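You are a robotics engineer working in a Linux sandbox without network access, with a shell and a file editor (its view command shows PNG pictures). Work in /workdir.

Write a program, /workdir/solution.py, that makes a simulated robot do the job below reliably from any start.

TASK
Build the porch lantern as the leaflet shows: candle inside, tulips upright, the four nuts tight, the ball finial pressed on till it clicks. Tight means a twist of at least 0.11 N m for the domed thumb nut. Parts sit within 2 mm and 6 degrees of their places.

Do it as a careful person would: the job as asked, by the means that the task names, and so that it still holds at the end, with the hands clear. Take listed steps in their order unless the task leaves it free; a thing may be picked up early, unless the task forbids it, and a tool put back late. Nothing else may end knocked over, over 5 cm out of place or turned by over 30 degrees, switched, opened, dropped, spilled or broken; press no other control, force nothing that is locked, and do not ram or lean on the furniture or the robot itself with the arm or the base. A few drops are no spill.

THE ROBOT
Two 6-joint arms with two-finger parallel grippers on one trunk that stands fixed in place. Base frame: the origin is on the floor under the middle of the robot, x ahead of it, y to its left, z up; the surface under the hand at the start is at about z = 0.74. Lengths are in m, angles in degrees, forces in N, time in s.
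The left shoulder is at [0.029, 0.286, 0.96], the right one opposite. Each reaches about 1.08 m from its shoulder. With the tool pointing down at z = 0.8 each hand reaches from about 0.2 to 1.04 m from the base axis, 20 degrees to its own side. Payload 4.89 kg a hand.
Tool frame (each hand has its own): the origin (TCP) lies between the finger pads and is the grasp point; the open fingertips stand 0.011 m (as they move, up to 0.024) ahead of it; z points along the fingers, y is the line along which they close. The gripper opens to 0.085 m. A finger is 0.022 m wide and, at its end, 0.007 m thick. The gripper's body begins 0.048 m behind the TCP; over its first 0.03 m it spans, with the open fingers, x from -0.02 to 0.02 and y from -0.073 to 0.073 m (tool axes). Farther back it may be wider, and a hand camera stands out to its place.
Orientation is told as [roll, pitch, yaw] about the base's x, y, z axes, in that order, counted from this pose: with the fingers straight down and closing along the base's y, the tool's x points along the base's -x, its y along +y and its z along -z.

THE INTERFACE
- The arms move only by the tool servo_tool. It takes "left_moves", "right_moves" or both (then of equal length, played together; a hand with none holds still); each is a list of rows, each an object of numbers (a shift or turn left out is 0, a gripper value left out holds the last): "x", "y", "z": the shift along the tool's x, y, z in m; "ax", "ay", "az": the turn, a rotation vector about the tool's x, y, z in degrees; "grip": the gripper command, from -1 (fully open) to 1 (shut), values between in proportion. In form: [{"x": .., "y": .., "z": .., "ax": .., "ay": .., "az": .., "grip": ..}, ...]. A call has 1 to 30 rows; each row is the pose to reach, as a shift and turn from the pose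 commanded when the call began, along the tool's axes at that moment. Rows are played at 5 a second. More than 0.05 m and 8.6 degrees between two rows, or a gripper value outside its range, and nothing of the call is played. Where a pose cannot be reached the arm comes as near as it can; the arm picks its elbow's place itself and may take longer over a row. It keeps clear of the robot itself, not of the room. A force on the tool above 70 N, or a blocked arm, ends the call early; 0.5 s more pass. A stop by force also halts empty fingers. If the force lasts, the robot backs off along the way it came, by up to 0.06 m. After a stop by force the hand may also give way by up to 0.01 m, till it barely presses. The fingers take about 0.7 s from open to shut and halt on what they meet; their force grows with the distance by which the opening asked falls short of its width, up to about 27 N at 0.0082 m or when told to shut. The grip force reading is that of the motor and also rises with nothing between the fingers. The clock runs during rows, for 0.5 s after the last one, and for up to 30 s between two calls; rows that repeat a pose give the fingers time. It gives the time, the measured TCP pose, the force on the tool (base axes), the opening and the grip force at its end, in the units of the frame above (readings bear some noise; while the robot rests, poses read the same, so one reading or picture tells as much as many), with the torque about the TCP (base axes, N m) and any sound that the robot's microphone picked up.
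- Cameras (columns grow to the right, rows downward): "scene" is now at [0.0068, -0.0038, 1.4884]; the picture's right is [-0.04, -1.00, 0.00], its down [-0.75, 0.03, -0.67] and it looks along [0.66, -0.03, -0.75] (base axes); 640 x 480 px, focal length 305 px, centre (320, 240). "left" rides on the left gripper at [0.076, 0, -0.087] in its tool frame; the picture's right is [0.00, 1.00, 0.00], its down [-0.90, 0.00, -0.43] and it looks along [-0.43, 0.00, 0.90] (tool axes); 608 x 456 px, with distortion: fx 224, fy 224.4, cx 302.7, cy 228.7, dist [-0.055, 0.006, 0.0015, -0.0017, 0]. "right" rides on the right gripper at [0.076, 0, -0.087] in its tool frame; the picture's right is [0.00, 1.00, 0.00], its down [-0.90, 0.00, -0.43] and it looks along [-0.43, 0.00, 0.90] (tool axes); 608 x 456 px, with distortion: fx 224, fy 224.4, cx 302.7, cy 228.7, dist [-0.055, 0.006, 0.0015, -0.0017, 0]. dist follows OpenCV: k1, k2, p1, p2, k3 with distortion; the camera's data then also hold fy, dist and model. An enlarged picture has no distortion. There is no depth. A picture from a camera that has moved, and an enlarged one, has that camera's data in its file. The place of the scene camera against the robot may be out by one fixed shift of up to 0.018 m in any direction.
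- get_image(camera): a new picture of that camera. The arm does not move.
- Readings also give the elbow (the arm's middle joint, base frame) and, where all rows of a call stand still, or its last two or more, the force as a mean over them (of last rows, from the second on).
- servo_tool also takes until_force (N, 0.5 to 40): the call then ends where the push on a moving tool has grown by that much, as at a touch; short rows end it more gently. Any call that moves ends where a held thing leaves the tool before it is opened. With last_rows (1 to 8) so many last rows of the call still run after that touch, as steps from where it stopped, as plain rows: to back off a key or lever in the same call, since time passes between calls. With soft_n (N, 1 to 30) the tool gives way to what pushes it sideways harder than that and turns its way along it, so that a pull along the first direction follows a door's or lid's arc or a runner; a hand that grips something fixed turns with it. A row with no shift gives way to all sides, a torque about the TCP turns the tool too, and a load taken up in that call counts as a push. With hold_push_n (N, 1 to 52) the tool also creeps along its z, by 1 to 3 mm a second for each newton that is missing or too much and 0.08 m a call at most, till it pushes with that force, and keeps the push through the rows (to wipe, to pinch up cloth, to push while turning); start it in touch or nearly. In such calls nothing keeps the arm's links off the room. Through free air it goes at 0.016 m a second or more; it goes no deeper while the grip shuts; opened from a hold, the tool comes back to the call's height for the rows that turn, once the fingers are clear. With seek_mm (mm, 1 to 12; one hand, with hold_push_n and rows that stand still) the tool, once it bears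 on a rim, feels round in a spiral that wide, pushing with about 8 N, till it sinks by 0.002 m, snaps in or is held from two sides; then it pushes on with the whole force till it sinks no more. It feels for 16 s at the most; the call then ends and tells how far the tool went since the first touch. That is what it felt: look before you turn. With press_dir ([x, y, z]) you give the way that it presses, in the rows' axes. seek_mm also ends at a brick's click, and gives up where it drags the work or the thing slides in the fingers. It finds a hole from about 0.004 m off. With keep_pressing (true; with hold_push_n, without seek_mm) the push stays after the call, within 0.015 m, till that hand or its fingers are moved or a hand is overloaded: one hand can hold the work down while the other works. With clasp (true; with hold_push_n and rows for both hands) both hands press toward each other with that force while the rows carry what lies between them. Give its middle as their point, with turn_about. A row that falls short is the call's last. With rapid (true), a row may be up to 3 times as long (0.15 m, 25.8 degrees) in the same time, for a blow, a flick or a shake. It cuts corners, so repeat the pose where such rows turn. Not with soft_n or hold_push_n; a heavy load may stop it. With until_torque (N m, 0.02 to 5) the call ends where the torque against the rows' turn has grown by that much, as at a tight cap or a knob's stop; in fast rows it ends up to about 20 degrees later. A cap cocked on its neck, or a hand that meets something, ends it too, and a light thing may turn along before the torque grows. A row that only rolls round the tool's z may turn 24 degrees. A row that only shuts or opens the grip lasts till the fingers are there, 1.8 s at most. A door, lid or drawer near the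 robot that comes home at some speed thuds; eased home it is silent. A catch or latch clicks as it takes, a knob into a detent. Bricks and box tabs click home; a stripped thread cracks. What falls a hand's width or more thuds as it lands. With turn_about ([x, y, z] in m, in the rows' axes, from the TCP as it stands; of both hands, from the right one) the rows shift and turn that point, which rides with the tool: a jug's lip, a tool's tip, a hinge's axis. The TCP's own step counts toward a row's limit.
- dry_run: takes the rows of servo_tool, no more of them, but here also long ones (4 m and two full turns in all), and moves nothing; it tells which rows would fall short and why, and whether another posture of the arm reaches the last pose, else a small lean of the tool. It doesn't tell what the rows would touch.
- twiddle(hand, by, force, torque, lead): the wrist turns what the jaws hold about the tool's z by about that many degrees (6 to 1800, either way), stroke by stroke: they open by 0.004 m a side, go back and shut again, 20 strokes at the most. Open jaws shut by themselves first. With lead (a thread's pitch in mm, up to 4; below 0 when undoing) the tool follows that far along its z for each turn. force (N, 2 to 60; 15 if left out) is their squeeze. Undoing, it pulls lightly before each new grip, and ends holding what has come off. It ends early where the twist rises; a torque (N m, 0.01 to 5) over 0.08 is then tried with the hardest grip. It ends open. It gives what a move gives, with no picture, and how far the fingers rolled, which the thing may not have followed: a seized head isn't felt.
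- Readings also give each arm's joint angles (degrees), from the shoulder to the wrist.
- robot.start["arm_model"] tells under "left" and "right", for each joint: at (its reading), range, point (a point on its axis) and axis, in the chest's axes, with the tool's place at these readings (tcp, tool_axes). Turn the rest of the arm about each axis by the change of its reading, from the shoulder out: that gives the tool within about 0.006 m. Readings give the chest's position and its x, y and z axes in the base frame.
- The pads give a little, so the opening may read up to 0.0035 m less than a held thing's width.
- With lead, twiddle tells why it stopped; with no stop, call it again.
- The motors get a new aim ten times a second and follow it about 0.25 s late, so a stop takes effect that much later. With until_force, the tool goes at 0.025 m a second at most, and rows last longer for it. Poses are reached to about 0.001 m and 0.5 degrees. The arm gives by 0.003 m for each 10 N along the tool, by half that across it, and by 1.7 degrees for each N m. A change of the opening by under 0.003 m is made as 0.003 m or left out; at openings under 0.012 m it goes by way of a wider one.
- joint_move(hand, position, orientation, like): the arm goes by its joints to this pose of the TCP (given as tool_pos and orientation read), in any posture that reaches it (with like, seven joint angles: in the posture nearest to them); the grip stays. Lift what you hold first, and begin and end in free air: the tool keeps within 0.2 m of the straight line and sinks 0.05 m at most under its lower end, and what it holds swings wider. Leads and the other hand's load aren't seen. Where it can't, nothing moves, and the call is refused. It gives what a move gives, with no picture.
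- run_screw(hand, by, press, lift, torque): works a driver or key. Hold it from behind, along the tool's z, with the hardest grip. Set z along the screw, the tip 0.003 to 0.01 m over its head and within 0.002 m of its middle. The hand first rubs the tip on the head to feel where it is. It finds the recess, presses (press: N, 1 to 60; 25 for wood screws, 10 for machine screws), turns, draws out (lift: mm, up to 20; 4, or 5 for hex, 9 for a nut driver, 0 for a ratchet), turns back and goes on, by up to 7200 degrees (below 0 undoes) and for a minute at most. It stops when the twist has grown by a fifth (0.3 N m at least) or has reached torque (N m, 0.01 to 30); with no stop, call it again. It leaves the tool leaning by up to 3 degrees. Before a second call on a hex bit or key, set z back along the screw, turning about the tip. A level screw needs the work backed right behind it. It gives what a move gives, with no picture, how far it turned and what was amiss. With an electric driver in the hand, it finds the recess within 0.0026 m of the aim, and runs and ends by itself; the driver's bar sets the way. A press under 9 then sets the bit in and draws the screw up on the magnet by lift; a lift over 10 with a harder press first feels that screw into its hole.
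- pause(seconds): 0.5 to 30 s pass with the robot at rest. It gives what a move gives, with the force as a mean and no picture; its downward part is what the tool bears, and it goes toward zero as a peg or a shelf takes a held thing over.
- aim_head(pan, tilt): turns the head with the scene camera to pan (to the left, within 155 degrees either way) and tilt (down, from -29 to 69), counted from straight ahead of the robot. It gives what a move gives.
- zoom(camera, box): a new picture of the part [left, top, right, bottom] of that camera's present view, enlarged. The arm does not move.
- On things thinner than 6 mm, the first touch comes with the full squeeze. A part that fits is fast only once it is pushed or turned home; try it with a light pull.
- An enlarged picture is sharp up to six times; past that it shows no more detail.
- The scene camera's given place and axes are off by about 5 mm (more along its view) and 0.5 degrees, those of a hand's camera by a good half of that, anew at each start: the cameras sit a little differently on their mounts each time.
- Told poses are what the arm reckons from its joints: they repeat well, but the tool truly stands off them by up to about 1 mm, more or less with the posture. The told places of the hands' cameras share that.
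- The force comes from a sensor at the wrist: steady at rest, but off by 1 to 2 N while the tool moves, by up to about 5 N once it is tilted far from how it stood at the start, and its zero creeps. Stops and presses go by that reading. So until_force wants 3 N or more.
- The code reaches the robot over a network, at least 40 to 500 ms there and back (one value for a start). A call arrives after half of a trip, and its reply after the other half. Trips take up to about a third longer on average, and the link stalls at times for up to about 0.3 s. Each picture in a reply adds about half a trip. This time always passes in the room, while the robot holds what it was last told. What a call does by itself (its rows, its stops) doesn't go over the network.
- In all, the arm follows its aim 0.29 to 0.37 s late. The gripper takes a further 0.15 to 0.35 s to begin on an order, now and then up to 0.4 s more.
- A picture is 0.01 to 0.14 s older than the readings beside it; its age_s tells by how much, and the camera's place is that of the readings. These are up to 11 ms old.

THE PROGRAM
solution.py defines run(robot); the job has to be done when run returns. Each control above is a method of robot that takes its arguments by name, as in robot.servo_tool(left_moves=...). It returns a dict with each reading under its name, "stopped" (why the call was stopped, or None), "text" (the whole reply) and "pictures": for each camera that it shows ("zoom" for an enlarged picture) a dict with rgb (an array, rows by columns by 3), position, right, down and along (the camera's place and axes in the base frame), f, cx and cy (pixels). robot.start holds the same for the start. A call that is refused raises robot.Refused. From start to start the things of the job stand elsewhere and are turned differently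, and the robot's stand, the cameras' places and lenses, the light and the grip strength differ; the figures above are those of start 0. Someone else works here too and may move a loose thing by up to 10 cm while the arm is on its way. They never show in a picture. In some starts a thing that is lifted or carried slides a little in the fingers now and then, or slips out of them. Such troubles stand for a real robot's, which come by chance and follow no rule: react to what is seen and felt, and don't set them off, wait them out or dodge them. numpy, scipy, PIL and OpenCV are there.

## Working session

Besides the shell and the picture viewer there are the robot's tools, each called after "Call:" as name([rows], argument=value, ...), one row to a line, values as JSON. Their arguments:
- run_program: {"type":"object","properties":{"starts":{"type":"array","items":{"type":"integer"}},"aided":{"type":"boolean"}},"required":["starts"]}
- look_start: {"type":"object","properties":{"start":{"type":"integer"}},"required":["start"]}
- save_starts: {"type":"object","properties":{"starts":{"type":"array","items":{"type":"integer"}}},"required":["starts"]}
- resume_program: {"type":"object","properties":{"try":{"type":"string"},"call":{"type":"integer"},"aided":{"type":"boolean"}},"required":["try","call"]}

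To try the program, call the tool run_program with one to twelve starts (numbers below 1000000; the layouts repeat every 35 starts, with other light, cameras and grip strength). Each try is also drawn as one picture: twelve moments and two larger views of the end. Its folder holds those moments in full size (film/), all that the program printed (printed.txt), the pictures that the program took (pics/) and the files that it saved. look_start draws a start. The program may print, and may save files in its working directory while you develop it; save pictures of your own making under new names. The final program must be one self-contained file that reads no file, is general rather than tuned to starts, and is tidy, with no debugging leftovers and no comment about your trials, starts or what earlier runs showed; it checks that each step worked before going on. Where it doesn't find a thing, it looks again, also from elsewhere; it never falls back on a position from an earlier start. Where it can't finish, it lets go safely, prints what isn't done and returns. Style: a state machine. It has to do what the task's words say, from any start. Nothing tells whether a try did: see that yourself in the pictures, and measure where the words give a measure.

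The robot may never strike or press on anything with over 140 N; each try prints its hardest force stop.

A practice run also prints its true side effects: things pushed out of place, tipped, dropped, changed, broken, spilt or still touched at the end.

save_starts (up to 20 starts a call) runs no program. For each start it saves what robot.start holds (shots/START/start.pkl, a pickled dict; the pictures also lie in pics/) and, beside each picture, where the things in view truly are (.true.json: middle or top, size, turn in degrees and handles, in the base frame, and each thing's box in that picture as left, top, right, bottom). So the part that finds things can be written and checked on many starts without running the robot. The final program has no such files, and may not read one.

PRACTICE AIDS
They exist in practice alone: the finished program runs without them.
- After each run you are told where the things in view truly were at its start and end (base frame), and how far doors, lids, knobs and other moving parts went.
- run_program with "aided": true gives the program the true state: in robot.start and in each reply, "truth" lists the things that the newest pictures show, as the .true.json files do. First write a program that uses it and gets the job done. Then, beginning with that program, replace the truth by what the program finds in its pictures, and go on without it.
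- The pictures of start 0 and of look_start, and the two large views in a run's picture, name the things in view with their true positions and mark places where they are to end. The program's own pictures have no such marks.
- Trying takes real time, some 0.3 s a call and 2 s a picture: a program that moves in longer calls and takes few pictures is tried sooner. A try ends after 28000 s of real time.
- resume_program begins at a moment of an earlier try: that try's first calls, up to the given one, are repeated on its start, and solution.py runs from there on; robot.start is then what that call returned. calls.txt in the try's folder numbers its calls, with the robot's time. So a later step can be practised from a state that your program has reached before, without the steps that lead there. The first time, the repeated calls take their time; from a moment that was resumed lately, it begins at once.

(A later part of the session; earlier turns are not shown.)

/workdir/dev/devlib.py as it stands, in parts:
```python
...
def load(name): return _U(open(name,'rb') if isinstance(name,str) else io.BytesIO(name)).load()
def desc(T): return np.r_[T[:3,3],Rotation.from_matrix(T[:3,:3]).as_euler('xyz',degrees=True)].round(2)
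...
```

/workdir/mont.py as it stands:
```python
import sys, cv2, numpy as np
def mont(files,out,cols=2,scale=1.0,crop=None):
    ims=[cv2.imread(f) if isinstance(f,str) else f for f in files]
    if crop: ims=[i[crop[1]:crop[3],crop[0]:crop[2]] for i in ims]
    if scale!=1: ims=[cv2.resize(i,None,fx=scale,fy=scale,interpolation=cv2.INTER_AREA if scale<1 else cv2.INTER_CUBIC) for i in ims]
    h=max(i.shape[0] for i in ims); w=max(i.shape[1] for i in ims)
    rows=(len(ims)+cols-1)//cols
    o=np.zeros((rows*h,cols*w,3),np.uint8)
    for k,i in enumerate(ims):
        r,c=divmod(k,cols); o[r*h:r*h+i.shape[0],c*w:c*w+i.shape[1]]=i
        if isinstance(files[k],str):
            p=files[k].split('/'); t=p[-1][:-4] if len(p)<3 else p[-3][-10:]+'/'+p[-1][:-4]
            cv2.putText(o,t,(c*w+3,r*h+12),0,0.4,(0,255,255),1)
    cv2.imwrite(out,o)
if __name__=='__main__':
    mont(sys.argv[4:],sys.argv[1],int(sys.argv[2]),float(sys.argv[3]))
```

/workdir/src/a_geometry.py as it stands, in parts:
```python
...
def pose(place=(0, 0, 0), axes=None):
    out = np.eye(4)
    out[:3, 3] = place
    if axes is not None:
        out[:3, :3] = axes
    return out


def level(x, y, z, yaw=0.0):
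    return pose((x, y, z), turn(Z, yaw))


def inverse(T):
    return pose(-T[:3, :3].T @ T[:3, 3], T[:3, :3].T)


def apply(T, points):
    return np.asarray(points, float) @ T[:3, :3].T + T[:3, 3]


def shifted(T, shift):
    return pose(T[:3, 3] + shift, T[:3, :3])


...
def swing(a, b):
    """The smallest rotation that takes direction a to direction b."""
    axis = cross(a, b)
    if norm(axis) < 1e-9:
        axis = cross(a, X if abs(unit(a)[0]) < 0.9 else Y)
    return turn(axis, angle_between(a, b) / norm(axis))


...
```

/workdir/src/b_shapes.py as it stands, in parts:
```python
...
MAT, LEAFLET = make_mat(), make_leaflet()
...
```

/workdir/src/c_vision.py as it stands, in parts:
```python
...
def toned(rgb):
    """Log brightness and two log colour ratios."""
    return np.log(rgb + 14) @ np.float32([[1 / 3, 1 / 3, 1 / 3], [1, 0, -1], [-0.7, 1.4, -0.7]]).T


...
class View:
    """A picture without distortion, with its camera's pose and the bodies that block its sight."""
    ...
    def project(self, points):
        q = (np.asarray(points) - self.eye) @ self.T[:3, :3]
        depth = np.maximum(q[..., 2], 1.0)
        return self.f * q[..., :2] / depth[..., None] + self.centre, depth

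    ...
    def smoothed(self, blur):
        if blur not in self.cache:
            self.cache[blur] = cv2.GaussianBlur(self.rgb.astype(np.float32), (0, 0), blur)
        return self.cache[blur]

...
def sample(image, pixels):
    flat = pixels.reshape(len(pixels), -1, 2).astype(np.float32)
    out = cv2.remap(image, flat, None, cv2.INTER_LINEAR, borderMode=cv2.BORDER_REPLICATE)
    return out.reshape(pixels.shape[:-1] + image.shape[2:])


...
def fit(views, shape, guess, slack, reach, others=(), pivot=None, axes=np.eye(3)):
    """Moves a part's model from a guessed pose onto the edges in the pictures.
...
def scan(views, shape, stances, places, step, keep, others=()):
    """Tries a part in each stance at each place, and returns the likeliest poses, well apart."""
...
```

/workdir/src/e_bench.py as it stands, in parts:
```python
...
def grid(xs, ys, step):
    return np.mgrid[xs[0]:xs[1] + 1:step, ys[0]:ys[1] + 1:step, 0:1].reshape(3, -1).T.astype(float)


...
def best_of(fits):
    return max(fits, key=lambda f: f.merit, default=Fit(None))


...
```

```bash
cd /workdir; grep -n "" runs/028_start38/log.txt | sed -n '/choose panel/,$p' | grep -v "verify" | cut -c1-200 | head -260
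```

```text
179: [202 t=445 k62] choose panel right
180: [202 t=445 k62] locate panel right
181:  . measure panel [455.88 -87.25 748.38   0.01  -0.02  90.69] 0.97 0.89 98
182:  . plan fit [  0.     0.   104.43 180.     0.   180.  ] [455.9  -87.29 852.81 179.99   0.02 -89.31] 13.56
183:  . measure panel [455.78 -87.21 748.53  -0.01  -0.02  90.67] 0.92 0.87 165
184: [206 t=455 k64] grasp panel right
185:  . grasp 23.8 4.7 5.2 [-0.6 -0.2  0.2] [-0.24 -0.24 -0.55  0.19 -0.38 -0.03]
186: [210 t=464 k64] lift panel right
187:  . held SLID [ 1.05 -0.09 24.35  0.   -0.58 -0.05] 0.87 0.74 33 0.6 0.87
188: [212 t=466 k65] put_back panel right
189: [214 t=469 k65] carry panel right
190: [215 t=474 k65] align panel right
191:  . held SLID [-2.65 -0.11 10.41 -0.12  3.56  0.03] 0.79 0.76 39 0.67 0.79
192:  . lantern [ 0.12 -0.33  0.08  0.02 -0.03 -0.02] 0.74 0.73 1030
193:  . align 5.8 3.57 37.24
194:  . held  [-0.15  0.02 -0.01 -0.01  0.26 -0.03] 0.82 0.76 41 0.82 0.83
195:  . lantern [ 0.31  0.    0.12  0.01 -0.04  0.  ] 0.73 0.74 1128
196:  . align 1.41 0.57 5.0
197: [221 t=478 k71] insert panel right
198:  . lower True 109.42 [-1.5 -0.3  1.3] [ 0.05  0.06 -0.01]
199:  . lower True 101.93 [-2.  -0.2  0.6] [0.06 0.12 0.01]
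200:  . lower True 101.53 [-2.6 -0.2  1.3] [0.06 0.03 0.01]
201:  . lower True 101.42 [-2.4 -0.3  1.2] [0.09 0.01 0.01]
202: [225 t=485 k71] missed panel right
203: [226 t=487 k71] align panel right
204:  . held  [-0.09  0.16 -0.01  0.28  0.03 -0.18] 0.78 0.8 40 0.78 0.8
205:  . lantern [-2.02 -1.91 -0.01  0.02 -0.03  2.12] 0.73 0.72 1134
206:  . align 2.52 2.39 7.95
207:  . held  [-0.28  0.07 -0.12  0.11  0.26 -0.12] 0.75 0.8 41 0.75 0.81
208:  . lantern [-0.02  0.11 -0.02  0.02 -0.03  0.06] 0.73 0.74 1120
209:  . align 0.57 0.23 5.92
210: [233 t=492 k77] insert panel right
211:  . lower True 115.73 [-2.2 -0.2 -0.4] [ 0.   -0.03 -0.01]
212: [234 t=494 k77] missed panel right
213: [235 t=495 k77] align panel right
214:  . held SLID [-0.47  0.05 -0.02  0.17 -0.7  -0.05] 0.85 0.77 44 0.79 0.85
215:  . lantern [ 0.21 -0.1  -0.02  0.02 -0.02  0.05] 0.74 0.73 1137
216:  . align 4.18 1.35 8.43
217:  . held  [-0.39  0.05 -0.07  0.05  0.   -0.1 ] 0.82 0.78 40 0.82 0.83
218:  . lantern [-0.1  -0.05 -0.12  0.01 -0.03  0.05] 0.74 0.74 1115
219:  . align 2.33 0.88 5.07
220: [244 t=503 k83] insert panel right
221:  . lower True 108.09 [-0.4 -1.1  0.8] [ 0.15 -0.09  0.01]
222:  . lower True 100.19 [-2.3  0.1 -0.1] [-0.04  0.13  0.  ]
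223:  . lower True 99.68 [-2.3 -0.1  1.1] [0.01 0.06 0.  ]
224:  . lower True 99.18 [-2.5 -0.5  0.8] [0.03 0.07 0.02]
225: [248 t=510 k83] missed panel right
226: [249 t=512 k83] align panel right
227:  . held SLID [ 0.57  0.05  4.3   0.1  -2.66 -0.13] 0.77 0.77 31 0.68 0.77
228:  . lantern [-2.54 -2.63  0.01 -0.01  0.01  2.47] 0.4 0.67 1152
229:# align: the lantern is not where it was
230: [251 t=512 k86] recover panel right
231: [251 t=512 k86] retry panel right
241:  . lantern [-4.57 -4.37 -0.02  0.01 -0.    5.1 ] 0.75 0.69 583
242: [253 t=515 k87] carry panel right
243: [254 t=517 k87] align panel right
244:  . held  [ 0.04  0.05 -0.03  0.05 -0.07 -0.03] 0.68 0.89 32 0.68 0.69
245:  . lantern [-0.16 -0.32  0.03  0.01 -0.01 -0.01] 0.74 0.72 1066
246:  . align 0.25 0.14 48.01
247: [257 t=520 k90] insert panel right
248:  . lower True 118.11 [-1.1 -0.6  1. ] [ 0.07 -0.17  0.  ]
249: [258 t=521 k90] missed panel right
250: [259 t=522 k90] align panel right
251:  . held  [ 0.03  0.01 -0.03 -0.08  0.24 -0.08] 0.72 0.87 33 0.72 0.76
252:  . lantern [-0.11  0.14  0.06  0.01 -0.02  0.04] 0.75 0.74 1132
253:  . align 0.62 0.34 8.11
254: [262 t=525 k93] insert panel right
255:  . lower True 118.03 [-1.  -1.5  1.1] [ 0.2  -0.12  0.01]
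256: [263 t=526 k93] missed panel right
257: [264 t=527 k93] align panel right
258:  . held  [ 0.04 -0.01 -0.02 -0.12 -0.07 -0.05] 0.66 0.87 33 0.66 0.73
259:  . lantern [ 0.2  -0.1   0.    0.01 -0.02 -0.01] 0.74 0.74 1129
260:  . align 1.22 0.3 7.61
261: [267 t=529 k96] insert panel right
262:  . lower True 118.02 [-0.7 -0.1  1.5] [ 0.03 -0.14  0.01]
263: [268 t=531 k96] missed panel right
264: [269 t=532 k96] align panel right
265:  . held  [ 0.03 -0.03 -0.02 -0.06  0.34  0.04] 0.66 0.87 33 0.66 0.71
266:  . lantern [ 0.04 -0.03 -0.06  0.   -0.02  0.01] 0.75 0.75 1133
267:  . align 1.5 0.24 7.7
268: [273 t=536 k99] insert panel right
269:  . lower True 117.61 [0.  0.  0.3] [ 0.04 -0.01  0.01]
270: [274 t=537 k99] missed panel right
271: [275 t=538 k99] align panel right
272:  . held  [ 0.01 -0.01 -0.06 -0.08  0.09 -0.01] 0.74 0.87 33 0.74 0.76
273:  . lantern [-0.01  0.03  0.04  0.   -0.02  0.02] 0.75 0.74 1133
274:  . align 3.28 0.19 7.75
275:  . held  [ 0.04  0.08 -0.03  0.08 -0.01  0.01] 0.69 0.87 33 0.69 0.72
276:  . lantern [ 0.11  0.01  0.    0.01 -0.02 -0.01] 0.75 0.74 1135
277:  . align 0.41 0.13 4.81
278: [281 t=542 k105] insert panel right
279:  . lower True 118.32 [-0.7  0.1  0.5] [-0.01 -0.09  0.01]
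280: [282 t=544 k105] missed panel right
281:# missed: the panel sticks 118.3 mm over its seat
282: [282 t=544 k105] recover panel right
283: [282 t=544 k105] retry panel right
284: [283 t=546 k105] set_down panel right
285:  . held  [ 0.01 -0.02 -0.07  0.01 -0.08  0.06] 0.8 0.75 31 0.8 0.82
286:  . down None -3.11 [-0.4 -0.9 -0.2]
287: [287 t=556 k106] leave panel right
288: [289 t=560 k106] choose panel right
289: [289 t=560 k106] locate panel right
290:  . measure panel [ 381.25 -248.92  748.35   -0.03   -0.     -3.12] 0.14 0.55 110
291:# locate: the panel is not where it was
292: [291 t=564 k107] recover panel right
293: [291 t=564 k107] choose panel 
294: [291 t=564 k107] hunt panel 
304:# found a panel at [495.5 -93.4 806.4], tilt 0, merit 0.54
305: [295 t=575 k107] choose panel 
306: [295 t=575 k107] locate panel right
307:  . measure panel [545.95 -85.9  748.37   0.    -0.02  90.64] 0.9 0.85 98
308:  . plan fit [  0.     0.   104.43 180.     0.   180.  ] [545.96 -85.94 852.79 180.     0.02 -89.36] 13.21
309:  . measure panel [545.77 -85.91 748.6   -0.04  -0.04  90.61] 0.81 0.89 164
310: [299 t=588 k109] grasp panel right
311:  . grasp 23.8 4.7 5.2 [-0.3 -1.   0.1] [ 0.13  0.2  -0.37 -0.04  0.44  0.01]
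312: [303 t=597 k109] lift panel right
313:  . held  [ 0.25  0.24  0.08  0.04 -0.04  0.06] 0.76 0.95 35 0.76 0.8
314: [305 t=598 k110] carry panel right
315: [306 t=604 k110] align panel right
316:  . held  [ 0.22  0.21  0.06 -0.02 -0.05  0.09] 0.81 0.9 35 0.81 0.84
317:  . lantern [-0.07  0.08 -0.02  0.   -0.01  0.  ] 0.74 0.73 1017
318:  . align 0.6 0.15 48.18
319: [311 t=610 k113] insert panel right
320:  . lower False 104.58 [-0.6 -0.6  0.2] [ 0.11 -0.1   0.  ]
321:  . lower True -0.22 [-1.1  0.3  1.3] [ 0.   -0.2   0.02]
322: [313 t=619 k113] release panel right
323: [315 t=623 k113] check panel right
324:  . lantern [ 0.12  0.01  0.03 -0.01 -0.01  0.01] 0.77 0.69 591
325:  . fitted panel [-0.01  0.    0.04  0.04  0.01  0.08] 0.9 0.88 52 0.9 0.88
326:# fitted a panel
327: [316 t=623 k115] choose panel right
328:# choose: no way to take a panel
329: [316 t=623 k115] recover panel right
339:# the panel is gone from [495. -93. 806.]
340:  . lantern [ 0.68  0.04  0.02 -0.    0.   -0.09] 0.75 0.69 438
341: [319 t=628 k116] choose panel 
342: [319 t=628 k116] hunt panel 
351:  . lantern [-0.41 -0.23 -0.   -0.   -0.    0.04] 0.7 0.74 704
352:# found a panel at [635.  -24.5 744.2], tilt 87, merit 0.57
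353: [323 t=635 k118] choose panel 
354: [323 t=635 k118] locate panel right
355:  . measure panel [500.98 -86.66 748.39   0.01  -0.02  90.66] 0.87 0.92 98
356:  . plan fit [  0.     0.   104.43 180.     0.   180.  ] [501.   -86.7  852.81 179.99   0.02 -89.34] 12.16
357:  . measure panel [500.81 -86.64 748.6   -0.02  -0.02  90.64] 0.79 0.84 163
358: [327 t=651 k120] grasp panel right
359:  . grasp 24.7 4.7 5.2 [-0.3 -0.3  0.2] [-0.28 -0.34  0.03 -0.12 -0.08  0.34]
360: [331 t=660 k120] lift panel right
361:  . held  [-0.09 -0.09  0.   -0.12 -0.    0.11] 0.79 0.82 37 0.79 0.83
362: [333 t=661 k121] carry panel right
363: [334 t=667 k121] align panel right
364:  . held  [-0.05 -0.09  0.   -0.09 -0.03  0.08] 0.82 0.91 37 0.82 0.76
365:  . lantern [0.06 0.43 0.01 0.01 0.   0.06] 0.74 0.7 1107
366:  . align 0.27 0.16 47.24
367: [341 t=675 k124] insert panel right
368:  . lower False 105.04 [-0.4 -0.1  0.2] [ 0.01 -0.06  0.02]
369:  . lower False 0.04 [-1.5 -0.9  5.9] [-0.02 -0.02  0.02]
370: [343 t=684 k124] release panel right
371: [345 t=688 k124] check panel right
372:  . lantern [-0.56  0.17 -0.04 -0.01 -0.01 -0.01] 0.74 0.65 609
373:  . fitted panel [ 0.02  0.    0.07  0.09 -0.02 -0.12] 0.99 0.79 52 0.99 0.96
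374:# fitted a panel
375: [346 t=688 k126] choose panel right
376:# choose: no way to take a panel
377: [346 t=688 k126] recover panel right
386:  . lantern [ 0.68 -0.37  0.03 -0.    0.   -0.11] 0.71 0.78 512
387: [349 t=694 k127] choose panel 
388:# choose: no way to take a panel
389: [349 t=694 k127] recover panel 
390: [349 t=694 k127] choose panel 
391:# choose: no way to take a panel
392: [349 t=694 k127] recover panel 
393: [349 t=694 k127] choose panel 
394:# choose: no way to take a panel
395: [349 t=694 k127] recover panel 
396: [349 t=694 k127] choose panel 
397:# choose: no way to take a panel
398: [349 t=694 k127] recover panel 
399: [349 t=694 k127] choose panel 
400:# choose: no way to take a panel
401: [349 t=694 k127] recover panel 
402: [349 t=694 k127] choose panel 
403:# choose: no way to take a panel
404: [349 t=694 k127] recover panel 
405: [349 t=694 k127] choose panel 
406:# choose: no way to take a panel
407: [349 t=694 k127] recover panel 
408: [349 t=694 k127] choose panel 
409:# choose: no way to take a panel
410: [349 t=694 k127] recover panel 
411: [349 t=694 k127] choose panel 
412:# choose: no way to take a panel
413: [349 t=694 k127] recover panel 
414: [349 t=694 k127] choose panel 
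415:# choose: no way to take a panel
416: [349 t=694 k127] recover panel 
417: [349 t=694 k127] choose panel 
418:# choose: no way to take a panel
419: [349 t=694 k127] recover panel 
420: [349 t=694 k127] choose panel 
421:# choose: no way to take a panel
422: [349 t=694 k127] recover panel 
423: [349 t=694 k127] choose panel 
424: [349 t=694 k127] finish panel 
425: [350 t=698 k127] report panel 
426:# not done: panel, frame, nut, nut, nut, nut, roof, finial
```

```bash
cd /workdir/runs/028_start38; ls k06[2-9]*.jpg k07*.jpg k08*.jpg; python3 ../../mont.py /workdir/tmp/m.png 3 0.75 k061_*.jpg k064_*.jpg k065_*.jpg k068_*.jpg k071_*.jpg k077_*.jpg k083_*.jpg k087_*.jpg k105_*.jpg
```

```text
k062_panel.jpg
k063_panel.jpg
k064_panel.jpg
k065_panel.jpg
k066_base.jpg
k067_base.jpg
k068_panel.jpg
k069_base.jpg
k070_base.jpg
k071_panel.jpg
k072_base.jpg
k073_base.jpg
k074_panel.jpg
k075_base.jpg
k076_base.jpg
k077_panel.jpg
k078_base.jpg
k079_base.jpg
k080_panel.jpg
k081_base.jpg
k082_base.jpg
k083_panel.jpg
k084_base.jpg
k085_base.jpg
k086_base.jpg
k087_panel.jpg
k088_base.jpg
k089_base.jpg
```

View /workdir/tmp/m.png

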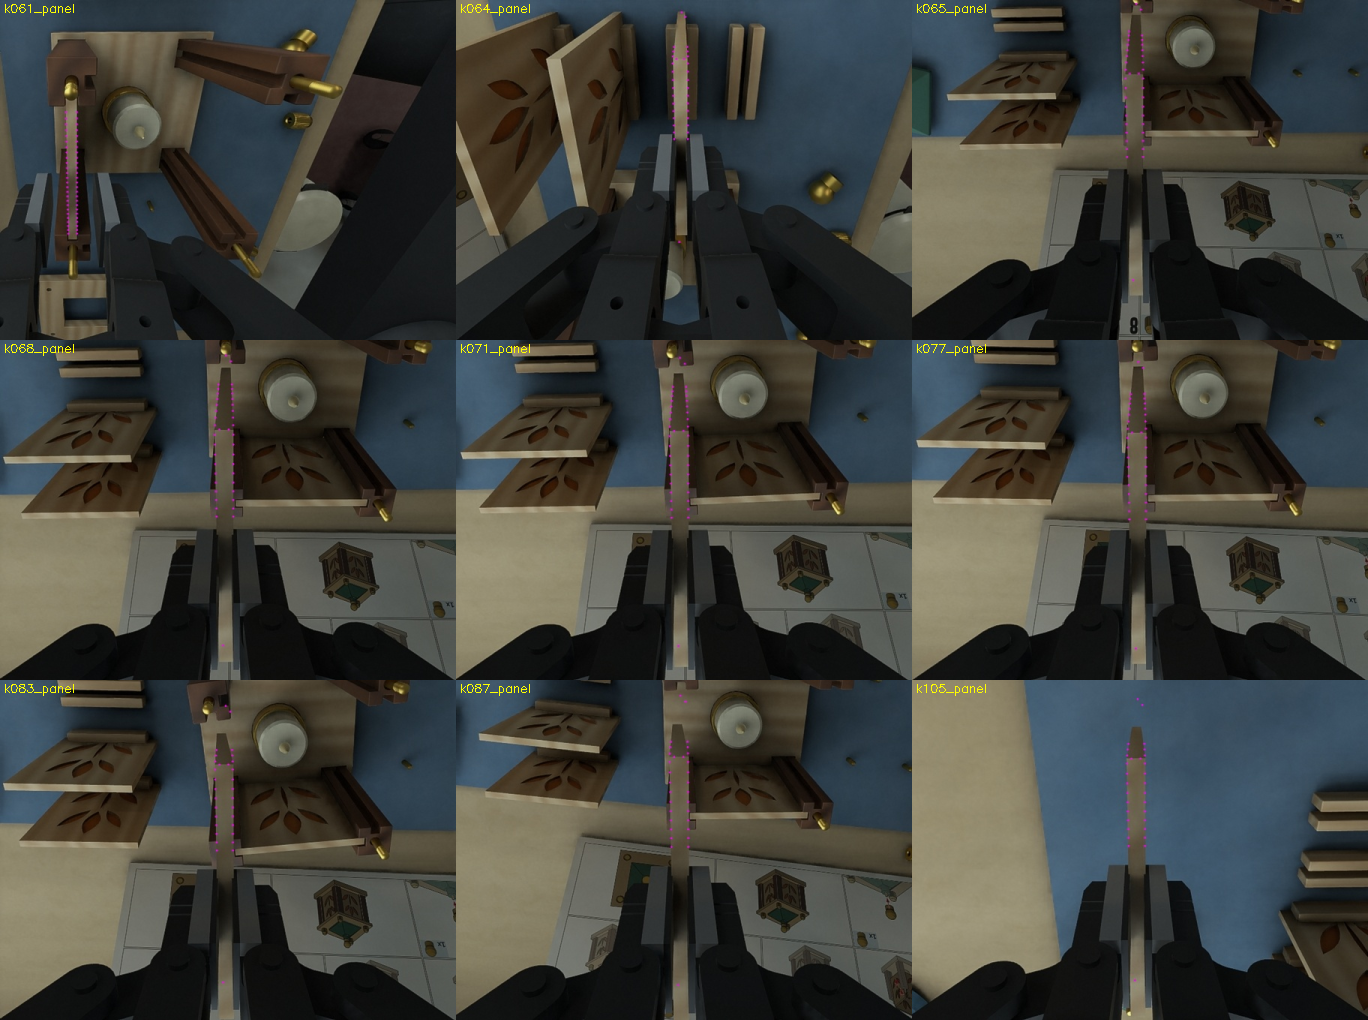

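```bash
cd /workdir; for d in runs/024_* runs/025_* runs/027_* runs/028_*; do echo "== $d $(grep -c '\] lift ' $d/log.txt) lifts"; awk '/^ \[/{st=$0} /SLID/{ if ($0 !~ /xx/) {split($0,a,/[][]/); n=split(a[2],b," "); if (b[3]>3||b[3]<-3) print "   ",st,"|",a[2]}} /left the tool|slipped|not in the hand/{print "   OUT",st}' $d/log.txt; done
```

```text
== runs/024_start13 0 lifts
     [217 t=507 k66] align panel right |  0.29 -0.03  4.15 -0.08 -0.02  0.04
   OUT  [303 t=704 k98] set_down nut right
   OUT  [322 t=764 k101] set_down nut right
== runs/024_start22 0 lifts
     [187 t=446 k56] grasp panel right |  0.84 -0.09 24.36 -0.04 -0.29  0.11
     [245 t=577 k80] grasp panel right | -0.53  0.18 18.91  0.08 -0.06  0.19
== runs/024_start4 0 lifts
== runs/024_start5 0 lifts
== runs/025_start11 23 lifts
== runs/025_start13 25 lifts
     [66 t=162 k9] align holder right | -0.4   0.08  3.74  0.06  1.25 -0.01
== runs/025_start2 26 lifts
     [148 t=370 k40] lift post left |  0.71  0.12  4.03  0.08 -0.51  0.01
     [279 t=680 k89] align frame left | -0.05  0.07  4.34  0.02 -0.39  0.1 
   OUT  [571 t=1787 k157] carry nut right
== runs/025_start23 25 lifts
== runs/025_start4 25 lifts
== runs/025_start5 24 lifts
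== runs/027_start35 23 lifts
== runs/027_start36 22 lifts
== runs/027_start38 25 lifts
     [124 t=275 k32] lift post left | -1.19 -0.63 14.13 -0.09  0.37 -0.08
     [194 t=418 k56] lift panel right | -0.16  0.35 23.09  0.24  1.84 -0.  
     [197 t=424 k57] align panel right |  0.5   0.08  7.43 -0.06 -0.63 -0.06
     [276 t=596 k89] align frame left | -0.22  0.01  5.33 -0.07 -0.09 -0.06
   OUT  [466 t=1465 k148] set_down nut left
== runs/027_start41 20 lifts
== runs/027_start42 23 lifts
== runs/027_start43 23 lifts
== runs/027_start44 0 lifts
== runs/027_start45 25 lifts
== runs/027_start49 25 lifts
== runs/027_start51 23 lifts
== runs/028_start12 25 lifts
== runs/028_start15 25 lifts
== runs/028_start17 24 lifts
   OUT  [56 t=158 k2] lift holder left
     [118 t=300 k22] align candle left |  0.57 -0.04 12.48  0.02 -0.98 -0.  
     [288 t=667 k88] lift panel right |  1.45 -0.15 26.23 -0.12 -0.46 -0.04
     [293 t=676 k89] align panel right | -0.93 -0.07  3.87 -0.03  0.34 -0.01
== runs/028_start18 25 lifts
   OUT  [355 t=912 k112] set_down nut left
== runs/028_start19 24 lifts
== runs/028_start20 25 lifts
     [180 t=450 k44] align post left | -0.14 -0.47  3.33 -0.17  0.41 -0.11
== runs/028_start36 24 lifts
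   OUT  [470 t=1618 k146] lift nut left
   OUT  [560 t=1999 k175] set_down finial right
== runs/028_start38 10 lifts
     [210 t=464 k64] lift panel right |  1.05 -0.09 24.35  0.   -0.58 -0.05
     [215 t=474 k65] align panel right | -2.65 -0.11 10.41 -0.12  3.56  0.03
     [249 t=512 k83] align panel right |  0.57  0.05  4.3   0.1  -2.66 -0.13
== runs/028_start41 22 lifts
== runs/028_start44 7 lifts
     [146 t=340 k38] lift post left | -1.28  0.14  7.35 -0.22  1.38 -0.1 
   OUT  [168 t=386 k47] carry post left
```

```bash
cd /workdir/runs/028_start44; ls pics | tail -45 | grep png | tr '\n' ' '; python3 ../../mont.py /workdir/tmp/m.png 3 0.75 k047_*.jpg k048_*.jpg k065_*.jpg k067_*.jpg k060_*.jpg k061_*.jpg; cat /workdir/dev/off.py
```

```text
242_zoom.png 245_zoom.png 249_zoom.png 251_zoom.png 253_zoom.png 257_zoom.png 259_zoom.png 261_zoom.png 263_zoom.png 265_zoom.png 268_zoom.png 271_zoom.png 273_zoom.png 275_zoom.png 281_zoom.png 285_zoom.png 287_zoom.png 291_zoom.png 294_zoom.png 296_zoom.png 300_zoom.png 302_zoom.png 304_zoom.png import sys,glob,pickle,os
sys.path.insert(0,'/workdir')
from mont import mont
for _f in sorted(glob.glob('/workdir/src/*.py'))+['/workdir/dev/devlib.py']: exec(compile(open(_f).read(),_f,'exec'))
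def draw(view,items,scale=1,others=()):
    im=cv2.resize(view.rgb[:,:,::-1],None,fx=scale,fy=scale,interpolation=cv2.INTER_CUBIC).copy()
    for sh,T in items:
        l,px,n=outline(view,sh,T,others)
        for p in px:
            q=(p+.5)*scale-.5; cv2.circle(im,(int(round(q[0]*16)),int(round(q[1]*16))),14,(255,0,255),-1,cv2.LINE_AA,4)
    return im
import json
def picture(run,call):
    d=f'/workdir/runs/{run}'
    calls=[int(l.split()[0]) for l in open(d+'/calls.txt') if 'zoom' in l]
    fs=sorted(glob.glob(d+'/pics/*_zoom.json'),key=lambda f:int(os.path.basename(f).split('_')[0])); f=fs[calls.index(call)-len(calls)]
    p=json.load(open(f)); p['rgb']=cv2.imread(f[:-4]+'png')[:,:,::-1]; return p
def ck(run,n): return load(glob.glob(f'/workdir/runs/{run}/ck{n:04d}_*')[0])[0]
def shot(run,call,arm,opening=None):
    v=View(picture(run,call),arm.correction,arm.offset); v.tool=v.told@inverse(arm.mount)
    v.blockers=[(fingers(round(arm.opening if opening is None else opening))+HAND[:1],v.tool,1.5)]; return v
def crop(view,items,point,half=40,scale=4,others=()):
    im=draw(view,items,scale,others); p=((view.project(point)[0]+.5)*scale).astype(int); h=half*scale
    return np.pad(im,((h,h),(h,h),(0,0)))[max(p[1],0):max(p[1],0)+2*h,max(p[0],0):max(p[0],0)+2*h]
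```

View /workdir/tmp/m.png

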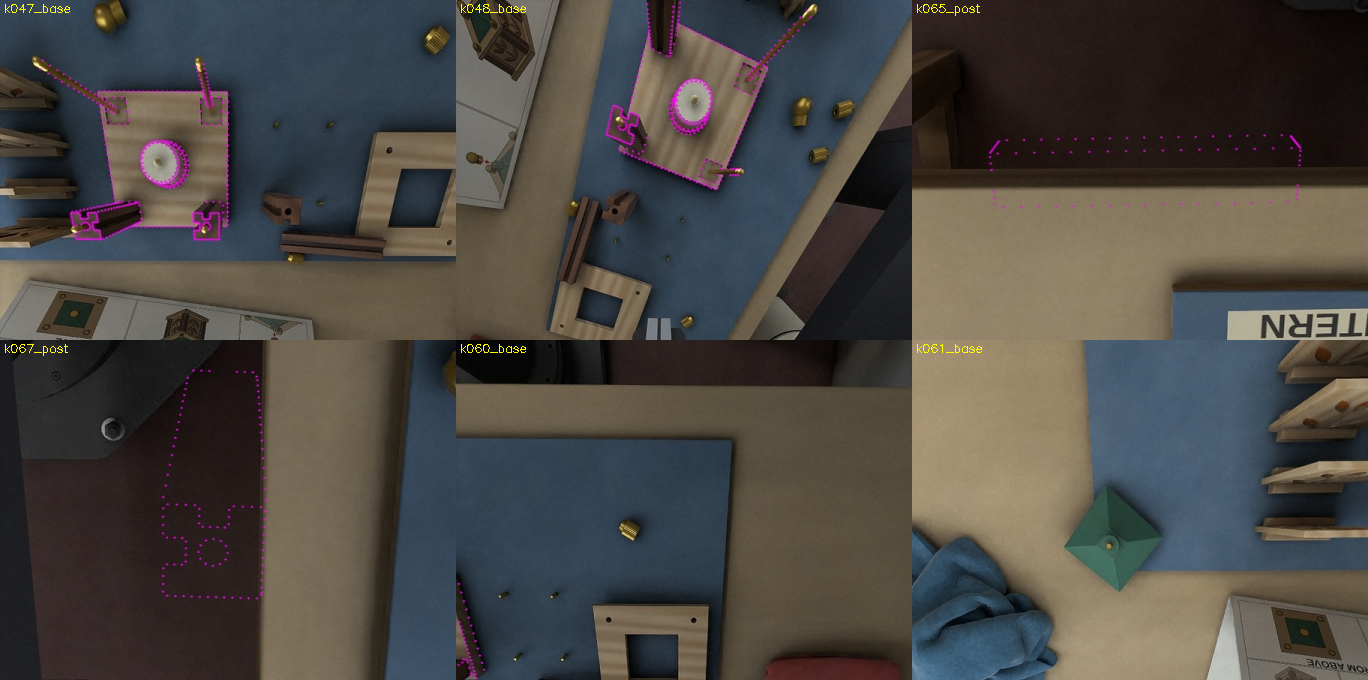

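```bash
cd /workdir/dev; cat > t_edge.py <<'E'
from off import *
for n in range(25):
    st=pickle.load(open(f'/workdir/shots/{n}/start.pkl','rb'))
    v=View(st['pictures']['scene'])
    rough = scan([v], MAT, [level(0, 0, 0, yaw) for yaw in range(-15, 16, 3)], grid((250, 900), (-300, 300), 12) + 749 * Z, 12, 3)
    m = best_of(fit([v], MAT, T, (30, 30, 0.1, 0.01, 0.01, 5), 20) for T in rough).T
    out=[]
    for y in (-300,-150,0):
        xs=np.arange(-165,-300,-1.0); P=apply(m,np.c_[xs,np.full(len(xs),y),np.full(len(xs),-8)])
        b=toned(sample(v.smoothed(1.0),v.project(P)[0][:,None])[:,0])[:,0]
        out.append(xs[np.argmin(np.diff(b))])
    ys=np.arange(-400,-1000,-1.0); P=apply(m,np.c_[np.full(len(ys),-120),ys,np.full(len(ys),-8)])
    b=toned(sample(v.smoothed(1.0),v.project(P)[0][:,None])[:,0])[:,0]
    print(n,desc(m)[[0,1,5]],out,ys[np.argmin(np.diff(b))])
E
OMP_NUM_THREADS=1 python3 t_edge.py
```

```text
0 [650.09   5.43  -0.62] [np.float64(-196.0), np.float64(-199.0), np.float64(-201.0)] -693.0
1 [542.05  46.78   0.6 ] [np.float64(-193.0), np.float64(-191.0), np.float64(-192.0)] -658.0
2 [440.07 -30.41  -0.63] [np.float64(-191.0), np.float64(-195.0), np.float64(-198.0)] -923.0
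3 [431.03  66.15   0.52] [np.float64(-189.0), np.float64(-187.0), np.float64(-197.0)] -707.0
4 [505.06 -15.94   0.53] [np.float64(-197.0), np.float64(-196.0), np.float64(-194.0)] -711.0
5 [703.03  38.79  -0.88] [np.float64(-218.0), np.float64(-204.0), np.float64(-221.0)] -693.0
6 [486.25  49.78   0.12] [np.float64(-201.0), np.float64(-200.0), np.float64(-200.0)] -700.0
7 [647.71  18.36  -1.52] [np.float64(-196.0), np.float64(-201.0), np.float64(-201.0)] -710.0
8 [479.81 -41.67  -0.05] [np.float64(-196.0), np.float64(-197.0), np.float64(-197.0)] -687.0
9 [448.01 113.77  -0.23] [np.float64(-198.0), np.float64(-197.0), np.float64(-200.0)] -951.0
10 [397.62 -56.33  -1.84] [np.float64(-205.0), np.float64(-190.0), np.float64(-193.0)] -721.0
11 [669.22  34.45  -1.04] [np.float64(-190.0), np.float64(-190.0), np.float64(-192.0)] -677.0
12 [545.58  77.22   0.28] [np.float64(-200.0), np.float64(-199.0), np.float64(-197.0)] -671.0
13 [400.45 -43.97  -0.88] [np.float64(-234.0), np.float64(-197.0), np.float64(-200.0)] -916.0
14 [491.91 -10.7    0.61] [np.float64(-196.0), np.float64(-194.0), np.float64(-194.0)] -635.0
15 [503.11 115.05   0.6 ] [np.float64(-198.0), np.float64(-198.0), np.float64(-200.0)] -697.0
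16 [381.03  69.85   1.32] [np.float64(-204.0), np.float64(-199.0), np.float64(-194.0)] -878.0
17 [594.29 -33.74   0.73] [np.float64(-202.0), np.float64(-199.0), np.float64(-201.0)] -702.0
18 [545.29  98.95   0.09] [np.float64(-200.0), np.float64(-200.0), np.float64(-200.0)] -697.0
19 [404.86  51.99   0.48] [np.float64(-202.0), np.float64(-200.0), np.float64(-201.0)] -559.0
20 [614.46   7.59  -1.14] [np.float64(-184.0), np.float64(-186.0), np.float64(-189.0)] -672.0
21 [550.09 -55.78  -0.91] [np.float64(-197.0), np.float64(-196.0), np.float64(-198.0)] -598.0
22 [598.41 -49.01  -0.64] [np.float64(-199.0), np.float64(-200.0), np.float64(-201.0)] -636.0
23 [375.73  59.56   0.07] [np.float64(-199.0), np.float64(-198.0), np.float64(-200.0)] -818.0
24 [443.25  32.45  -1.33] [np.float64(-192.0), np.float64(-194.0), np.float64(-199.0)] -673.0
```

```bash
cd /workdir; for s in frame panel post roof candle holder finial nut; do echo -n "$s: "; cat runs/02[578]_*/log.txt | grep "found a $s" | sed 's/.*merit //' | sort -n | awk '{a[NR]=$1} END{for(i=1;i<=12&&i<=NR;i++) printf "%s ",a[i]; print "... med",a[int(NR/2)],"n",NR}'; done; grep -A12 "\] hunt" runs/02[578]_*/log.txt | grep -h "found a" | grep -v start44 | cut -c1-120; for d in runs/02[578]_*; do awk '/\] hunt/{h=1} h&&/found a/{print FILENAME,$0}' $d/log.txt; done | grep -v 028_start44
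```

```text
frame: 0.82 0.82 0.82 0.83 0.83 0.83 0.83 0.84 0.84 0.84 0.85 0.85 ... med 0.85 n 25
panel: 0.54 0.57 0.65 0.66 0.68 0.68 0.69 0.70 0.70 0.72 0.72 0.73 ... med 0.80 n 102
post: 0.44 0.48 0.50 0.50 0.51 0.53 0.73 0.73 0.73 0.74 0.74 0.74 ... med 0.79 n 107
roof: 0.67 0.69 0.71 0.71 0.71 0.71 0.71 0.71 0.72 0.73 0.73 0.74 ... med 0.74 n 26
candle: 0.68 0.69 0.69 0.69 0.70 0.71 0.71 0.71 0.72 0.72 0.73 0.74 ... med 0.74 n 26
holder: 0.67 0.67 0.67 0.67 0.67 0.68 0.68 0.68 0.70 0.70 0.71 0.71 ... med 0.71 n 26
finial: 0.58 0.61 0.61 0.62 0.66 0.67 0.67 0.67 0.68 0.68 0.68 0.68 ... med 0.69 n 28
nut: 0.49 0.53 0.54 0.56 0.61 0.61 0.62 0.62 0.62 0.63 0.64 0.65 ... med 0.74 n 112
runs/025_start2/log.txt-# found a nut at [338.9 143.9 758.9], tilt 0, merit 0.49
runs/025_start2/log.txt-# found a nut at [378.6  89.3 756.7], tilt 90, merit 0.88
runs/025_start5/log.txt-# found a nut at [616.9 249.9 759.7], tilt 0, merit 0.53
runs/027_start36/log.txt-# found a nut at [474.5 327.2 758.7], tilt 0, merit 0.56
runs/027_start38/log.txt-# found a nut at [415.2 338.4 756.4], tilt 90, merit 0.88
runs/027_start38/log.txt-# found a nut at [382.4 408.8 756.4], tilt 90, merit 0.76
runs/027_start42/log.txt-# found a nut at [636.7 236.3 758. ], tilt 0, merit 0.62
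runs/027_start45/log.txt-# found a nut at [271.  152.1 759. ], tilt 0, merit 0.54
runs/027_start49/log.txt-# found a roof at [ 474.5 -281.1  779.4], tilt 0, merit 0.77
runs/028_start18/log.txt-# found a nut at [429.1 170.5 756.6], tilt 90, merit 0.86
runs/028_start18/log.txt-# found a finial at [466.8 -32.7 762.8], tilt 0, merit 0.76
runs/028_start19/log.txt-# found a nut at [276.5 309.6 756.7], tilt 90, merit 0.74
runs/028_start20/log.txt-# found a nut at [580.7 -54.3 755.9], tilt 90, merit 0.74
runs/028_start36/log.txt-# found a nut at [575.3 236.6 756.6], tilt 90, merit 0.86
runs/028_start36/log.txt-# found a finial at [408.8 -91.5 758.4], tilt 84, merit 0.73
runs/028_start38/log.txt-# found a panel at [495.5 -93.4 806.4], tilt 0, merit 0.54
runs/028_start38/log.txt-# found a panel at [635.  -24.5 744.2], tilt 87, merit 0.57
runs/025_start2/log.txt # found a nut at [338.9 143.9 758.9], tilt 0, merit 0.49
runs/025_start2/log.txt # found a nut at [378.6  89.3 756.7], tilt 90, merit 0.88
runs/025_start5/log.txt # found a nut at [616.9 249.9 759.7], tilt 0, merit 0.53
runs/027_start36/log.txt # found a nut at [474.5 327.2 758.7], tilt 0, merit 0.56
runs/027_start38/log.txt # found a nut at [415.2 338.4 756.4], tilt 90, merit 0.88
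runs/027_start38/log.txt # found a nut at [382.4 408.8 756.4], tilt 90, merit 0.76
runs/027_start42/log.txt # found a nut at [636.7 236.3 758. ], tilt 0, merit 0.62
runs/027_start45/log.txt # found a nut at [271.  152.1 759. ], tilt 0, merit 0.54
runs/027_start49/log.txt # found a roof at [ 474.5 -281.1  779.4], tilt 0, merit 0.77
runs/028_start17/log.txt # found a finial at [531.4 -44.2 762.7], tilt 0, merit 0.62
runs/028_start18/log.txt # found a nut at [429.1 170.5 756.6], tilt 90, merit 0.86
runs/028_start18/log.txt # found a finial at [466.8 -32.7 762.8], tilt 0, merit 0.76
runs/028_start19/log.txt # found a nut at [276.5 309.6 756.7], tilt 90, merit 0.74
runs/028_start20/log.txt # found a nut at [580.7 -54.3 755.9], tilt 90, merit 0.74
runs/028_start36/log.txt # found a holder at [ 615.9 -244.   757.3], tilt 0, merit 0.72
runs/028_start36/log.txt # found a nut at [575.3 236.6 756.6], tilt 90, merit 0.86
runs/028_start36/log.txt # found a finial at [408.8 -91.5 758.4], tilt 84, merit 0.73
runs/028_start38/log.txt # found a panel at [495.5 -93.4 806.4], tilt 0, merit 0.54
runs/028_start38/log.txt # found a panel at [635.  -24.5 744.2], tilt 87, merit 0.57
runs/028_start41/log.txt # found a candle at [421.5 212.6 779. ], tilt 0, merit 0.76
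```

```bash
cd /workdir/dev; cat > t_slide.py <<'E'
from off import *
for run,k in (('028_start38',64),('028_start17',88),('027_start38',56),('024_start22',56),('024_start22',80)):
    v,items,others=load(f'/workdir/runs/{run}/k{k:03d}.pkl')
    sh,T=items[0]; print(run,sh.name,desc(T))
    loc=inverse(v.tool)@T
    base=T.copy(); 
    # nominal: TCP 104.43 above the foot
    nominal=shifted(T,(v.tool[2,3]-104.43-T[2,3])*Z); nominal=pose((*apply(T,(0,0,100))[:2],nominal[2,3]),swing(T[:3,2],Z)@T[:3,:3])
    for drop in range(14,38,4):
        f=fit([v],sh,shifted(nominal,-drop*Z),(1.2,.6,3,.6,4,.6),3.0,others,np.array([0,0,104.4]),v.tool[:3,:3])
        print('  ',drop,desc(inverse(nominal)@f.T),round(f.merit,2),f.count)
E
OMP_NUM_THREADS=1 python3 t_slide.py
```

```text
028_start38 panel [455.65 -87.26 753.27   0.03  -0.59  90.79]
   14 [ -0.33  -0.15 -15.99  -0.15   0.37   0.1 ] 0.55 40
   18 [  0.62  -0.03 -24.34  -0.01  -0.52  -0.02] 0.85 32
   22 [  0.86  -0.03 -24.6   -0.01  -0.59  -0.02] 0.87 32
   26 [  0.94  -0.01 -28.81   0.02  -0.13  -0.01] 0.95 33
   30 [  1.14   0.   -29.21   0.02  -0.16   0.  ] 0.95 31
   34 [  1.36   0.01 -29.66   0.02  -0.19   0.01] 0.95 31
028_start17 panel [ 705.15 -188.93  752.33    0.13   -0.45   90.58]
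   14 [ -0.9   -0.33 -15.31  -0.01   0.72  -0.41] 0.6 45
   18 [  0.34   0.2  -22.67   0.11  -0.72  -0.02] 0.75 33
   22 [  0.55   0.2  -24.93   0.11  -0.53  -0.01] 0.82 33
   26 [  0.71   0.2  -29.19   0.13  -0.1   -0.  ] 0.9 35
   30 [  0.92   0.2  -29.64   0.14  -0.13   0.  ] 0.91 35
   34 [  1.16   0.21 -30.11   0.14  -0.16   0.01] 0.9 33
027_start38 panel [410.98 -90.82 755.3   -0.26   1.73  90.72]
   14 [ -4.26  -0.07 -12.02  -0.39   2.36   0.68] 0.57 47
   18 [ -3.58  -0.04 -18.33  -0.29   2.09   0.59] 0.64 45
   22 [ -2.95  -0.37 -23.57  -0.24   1.58   0.06] 0.77 39
   26 [ -1.8   -0.07 -29.76  -0.07  -0.21   0.07] 0.94 31
   30 [ -1.57  -0.06 -30.23  -0.06  -0.24   0.08] 0.93 31
   34 [ -1.3   -0.05 -30.96  -0.05  -0.26   0.09] 0.91 31
024_start22 panel [ 569.45 -199.34  753.98    0.11   -0.26   89.8 ]
   14 [ -0.91   0.32 -14.17  -0.07   0.58   0.57] 0.69 43
   18 [  0.24   0.02 -20.99   0.05  -0.6   -0.04] 0.79 32
   22 [  0.28   0.02 -26.05   0.04  -0.01  -0.06] 0.93 34
   26 [  0.5    0.03 -26.48   0.04  -0.04  -0.06] 0.93 35
   30 [  0.7    0.03 -26.79   0.04  -0.08  -0.06] 0.93 33
   34 [  0.78   0.07 -32.54   0.04   0.58  -0.06] 0.85 35
024_start22 panel [ 704.95 -199.43  759.3    -0.05   -0.11   89.77]
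   14 [ -0.11  -0.15 -18.14  -0.07  -0.03  -0.05] 0.91 36
   18 [  0.13  -0.14 -18.43  -0.07  -0.09  -0.04] 0.91 36
   22 [  0.33  -0.14 -18.68  -0.07  -0.13  -0.04] 0.91 36
   26 [ -0.47  -0.17 -25.6   -0.1    1.14  -0.01] 0.77 37
   30 [  0.31  -0.16 -26.24  -0.1    0.89  -0.01] 0.76 37
   34 [  2.17   0.02 -33.35  -0.02  -1.41   0.02] 0.56 26
```

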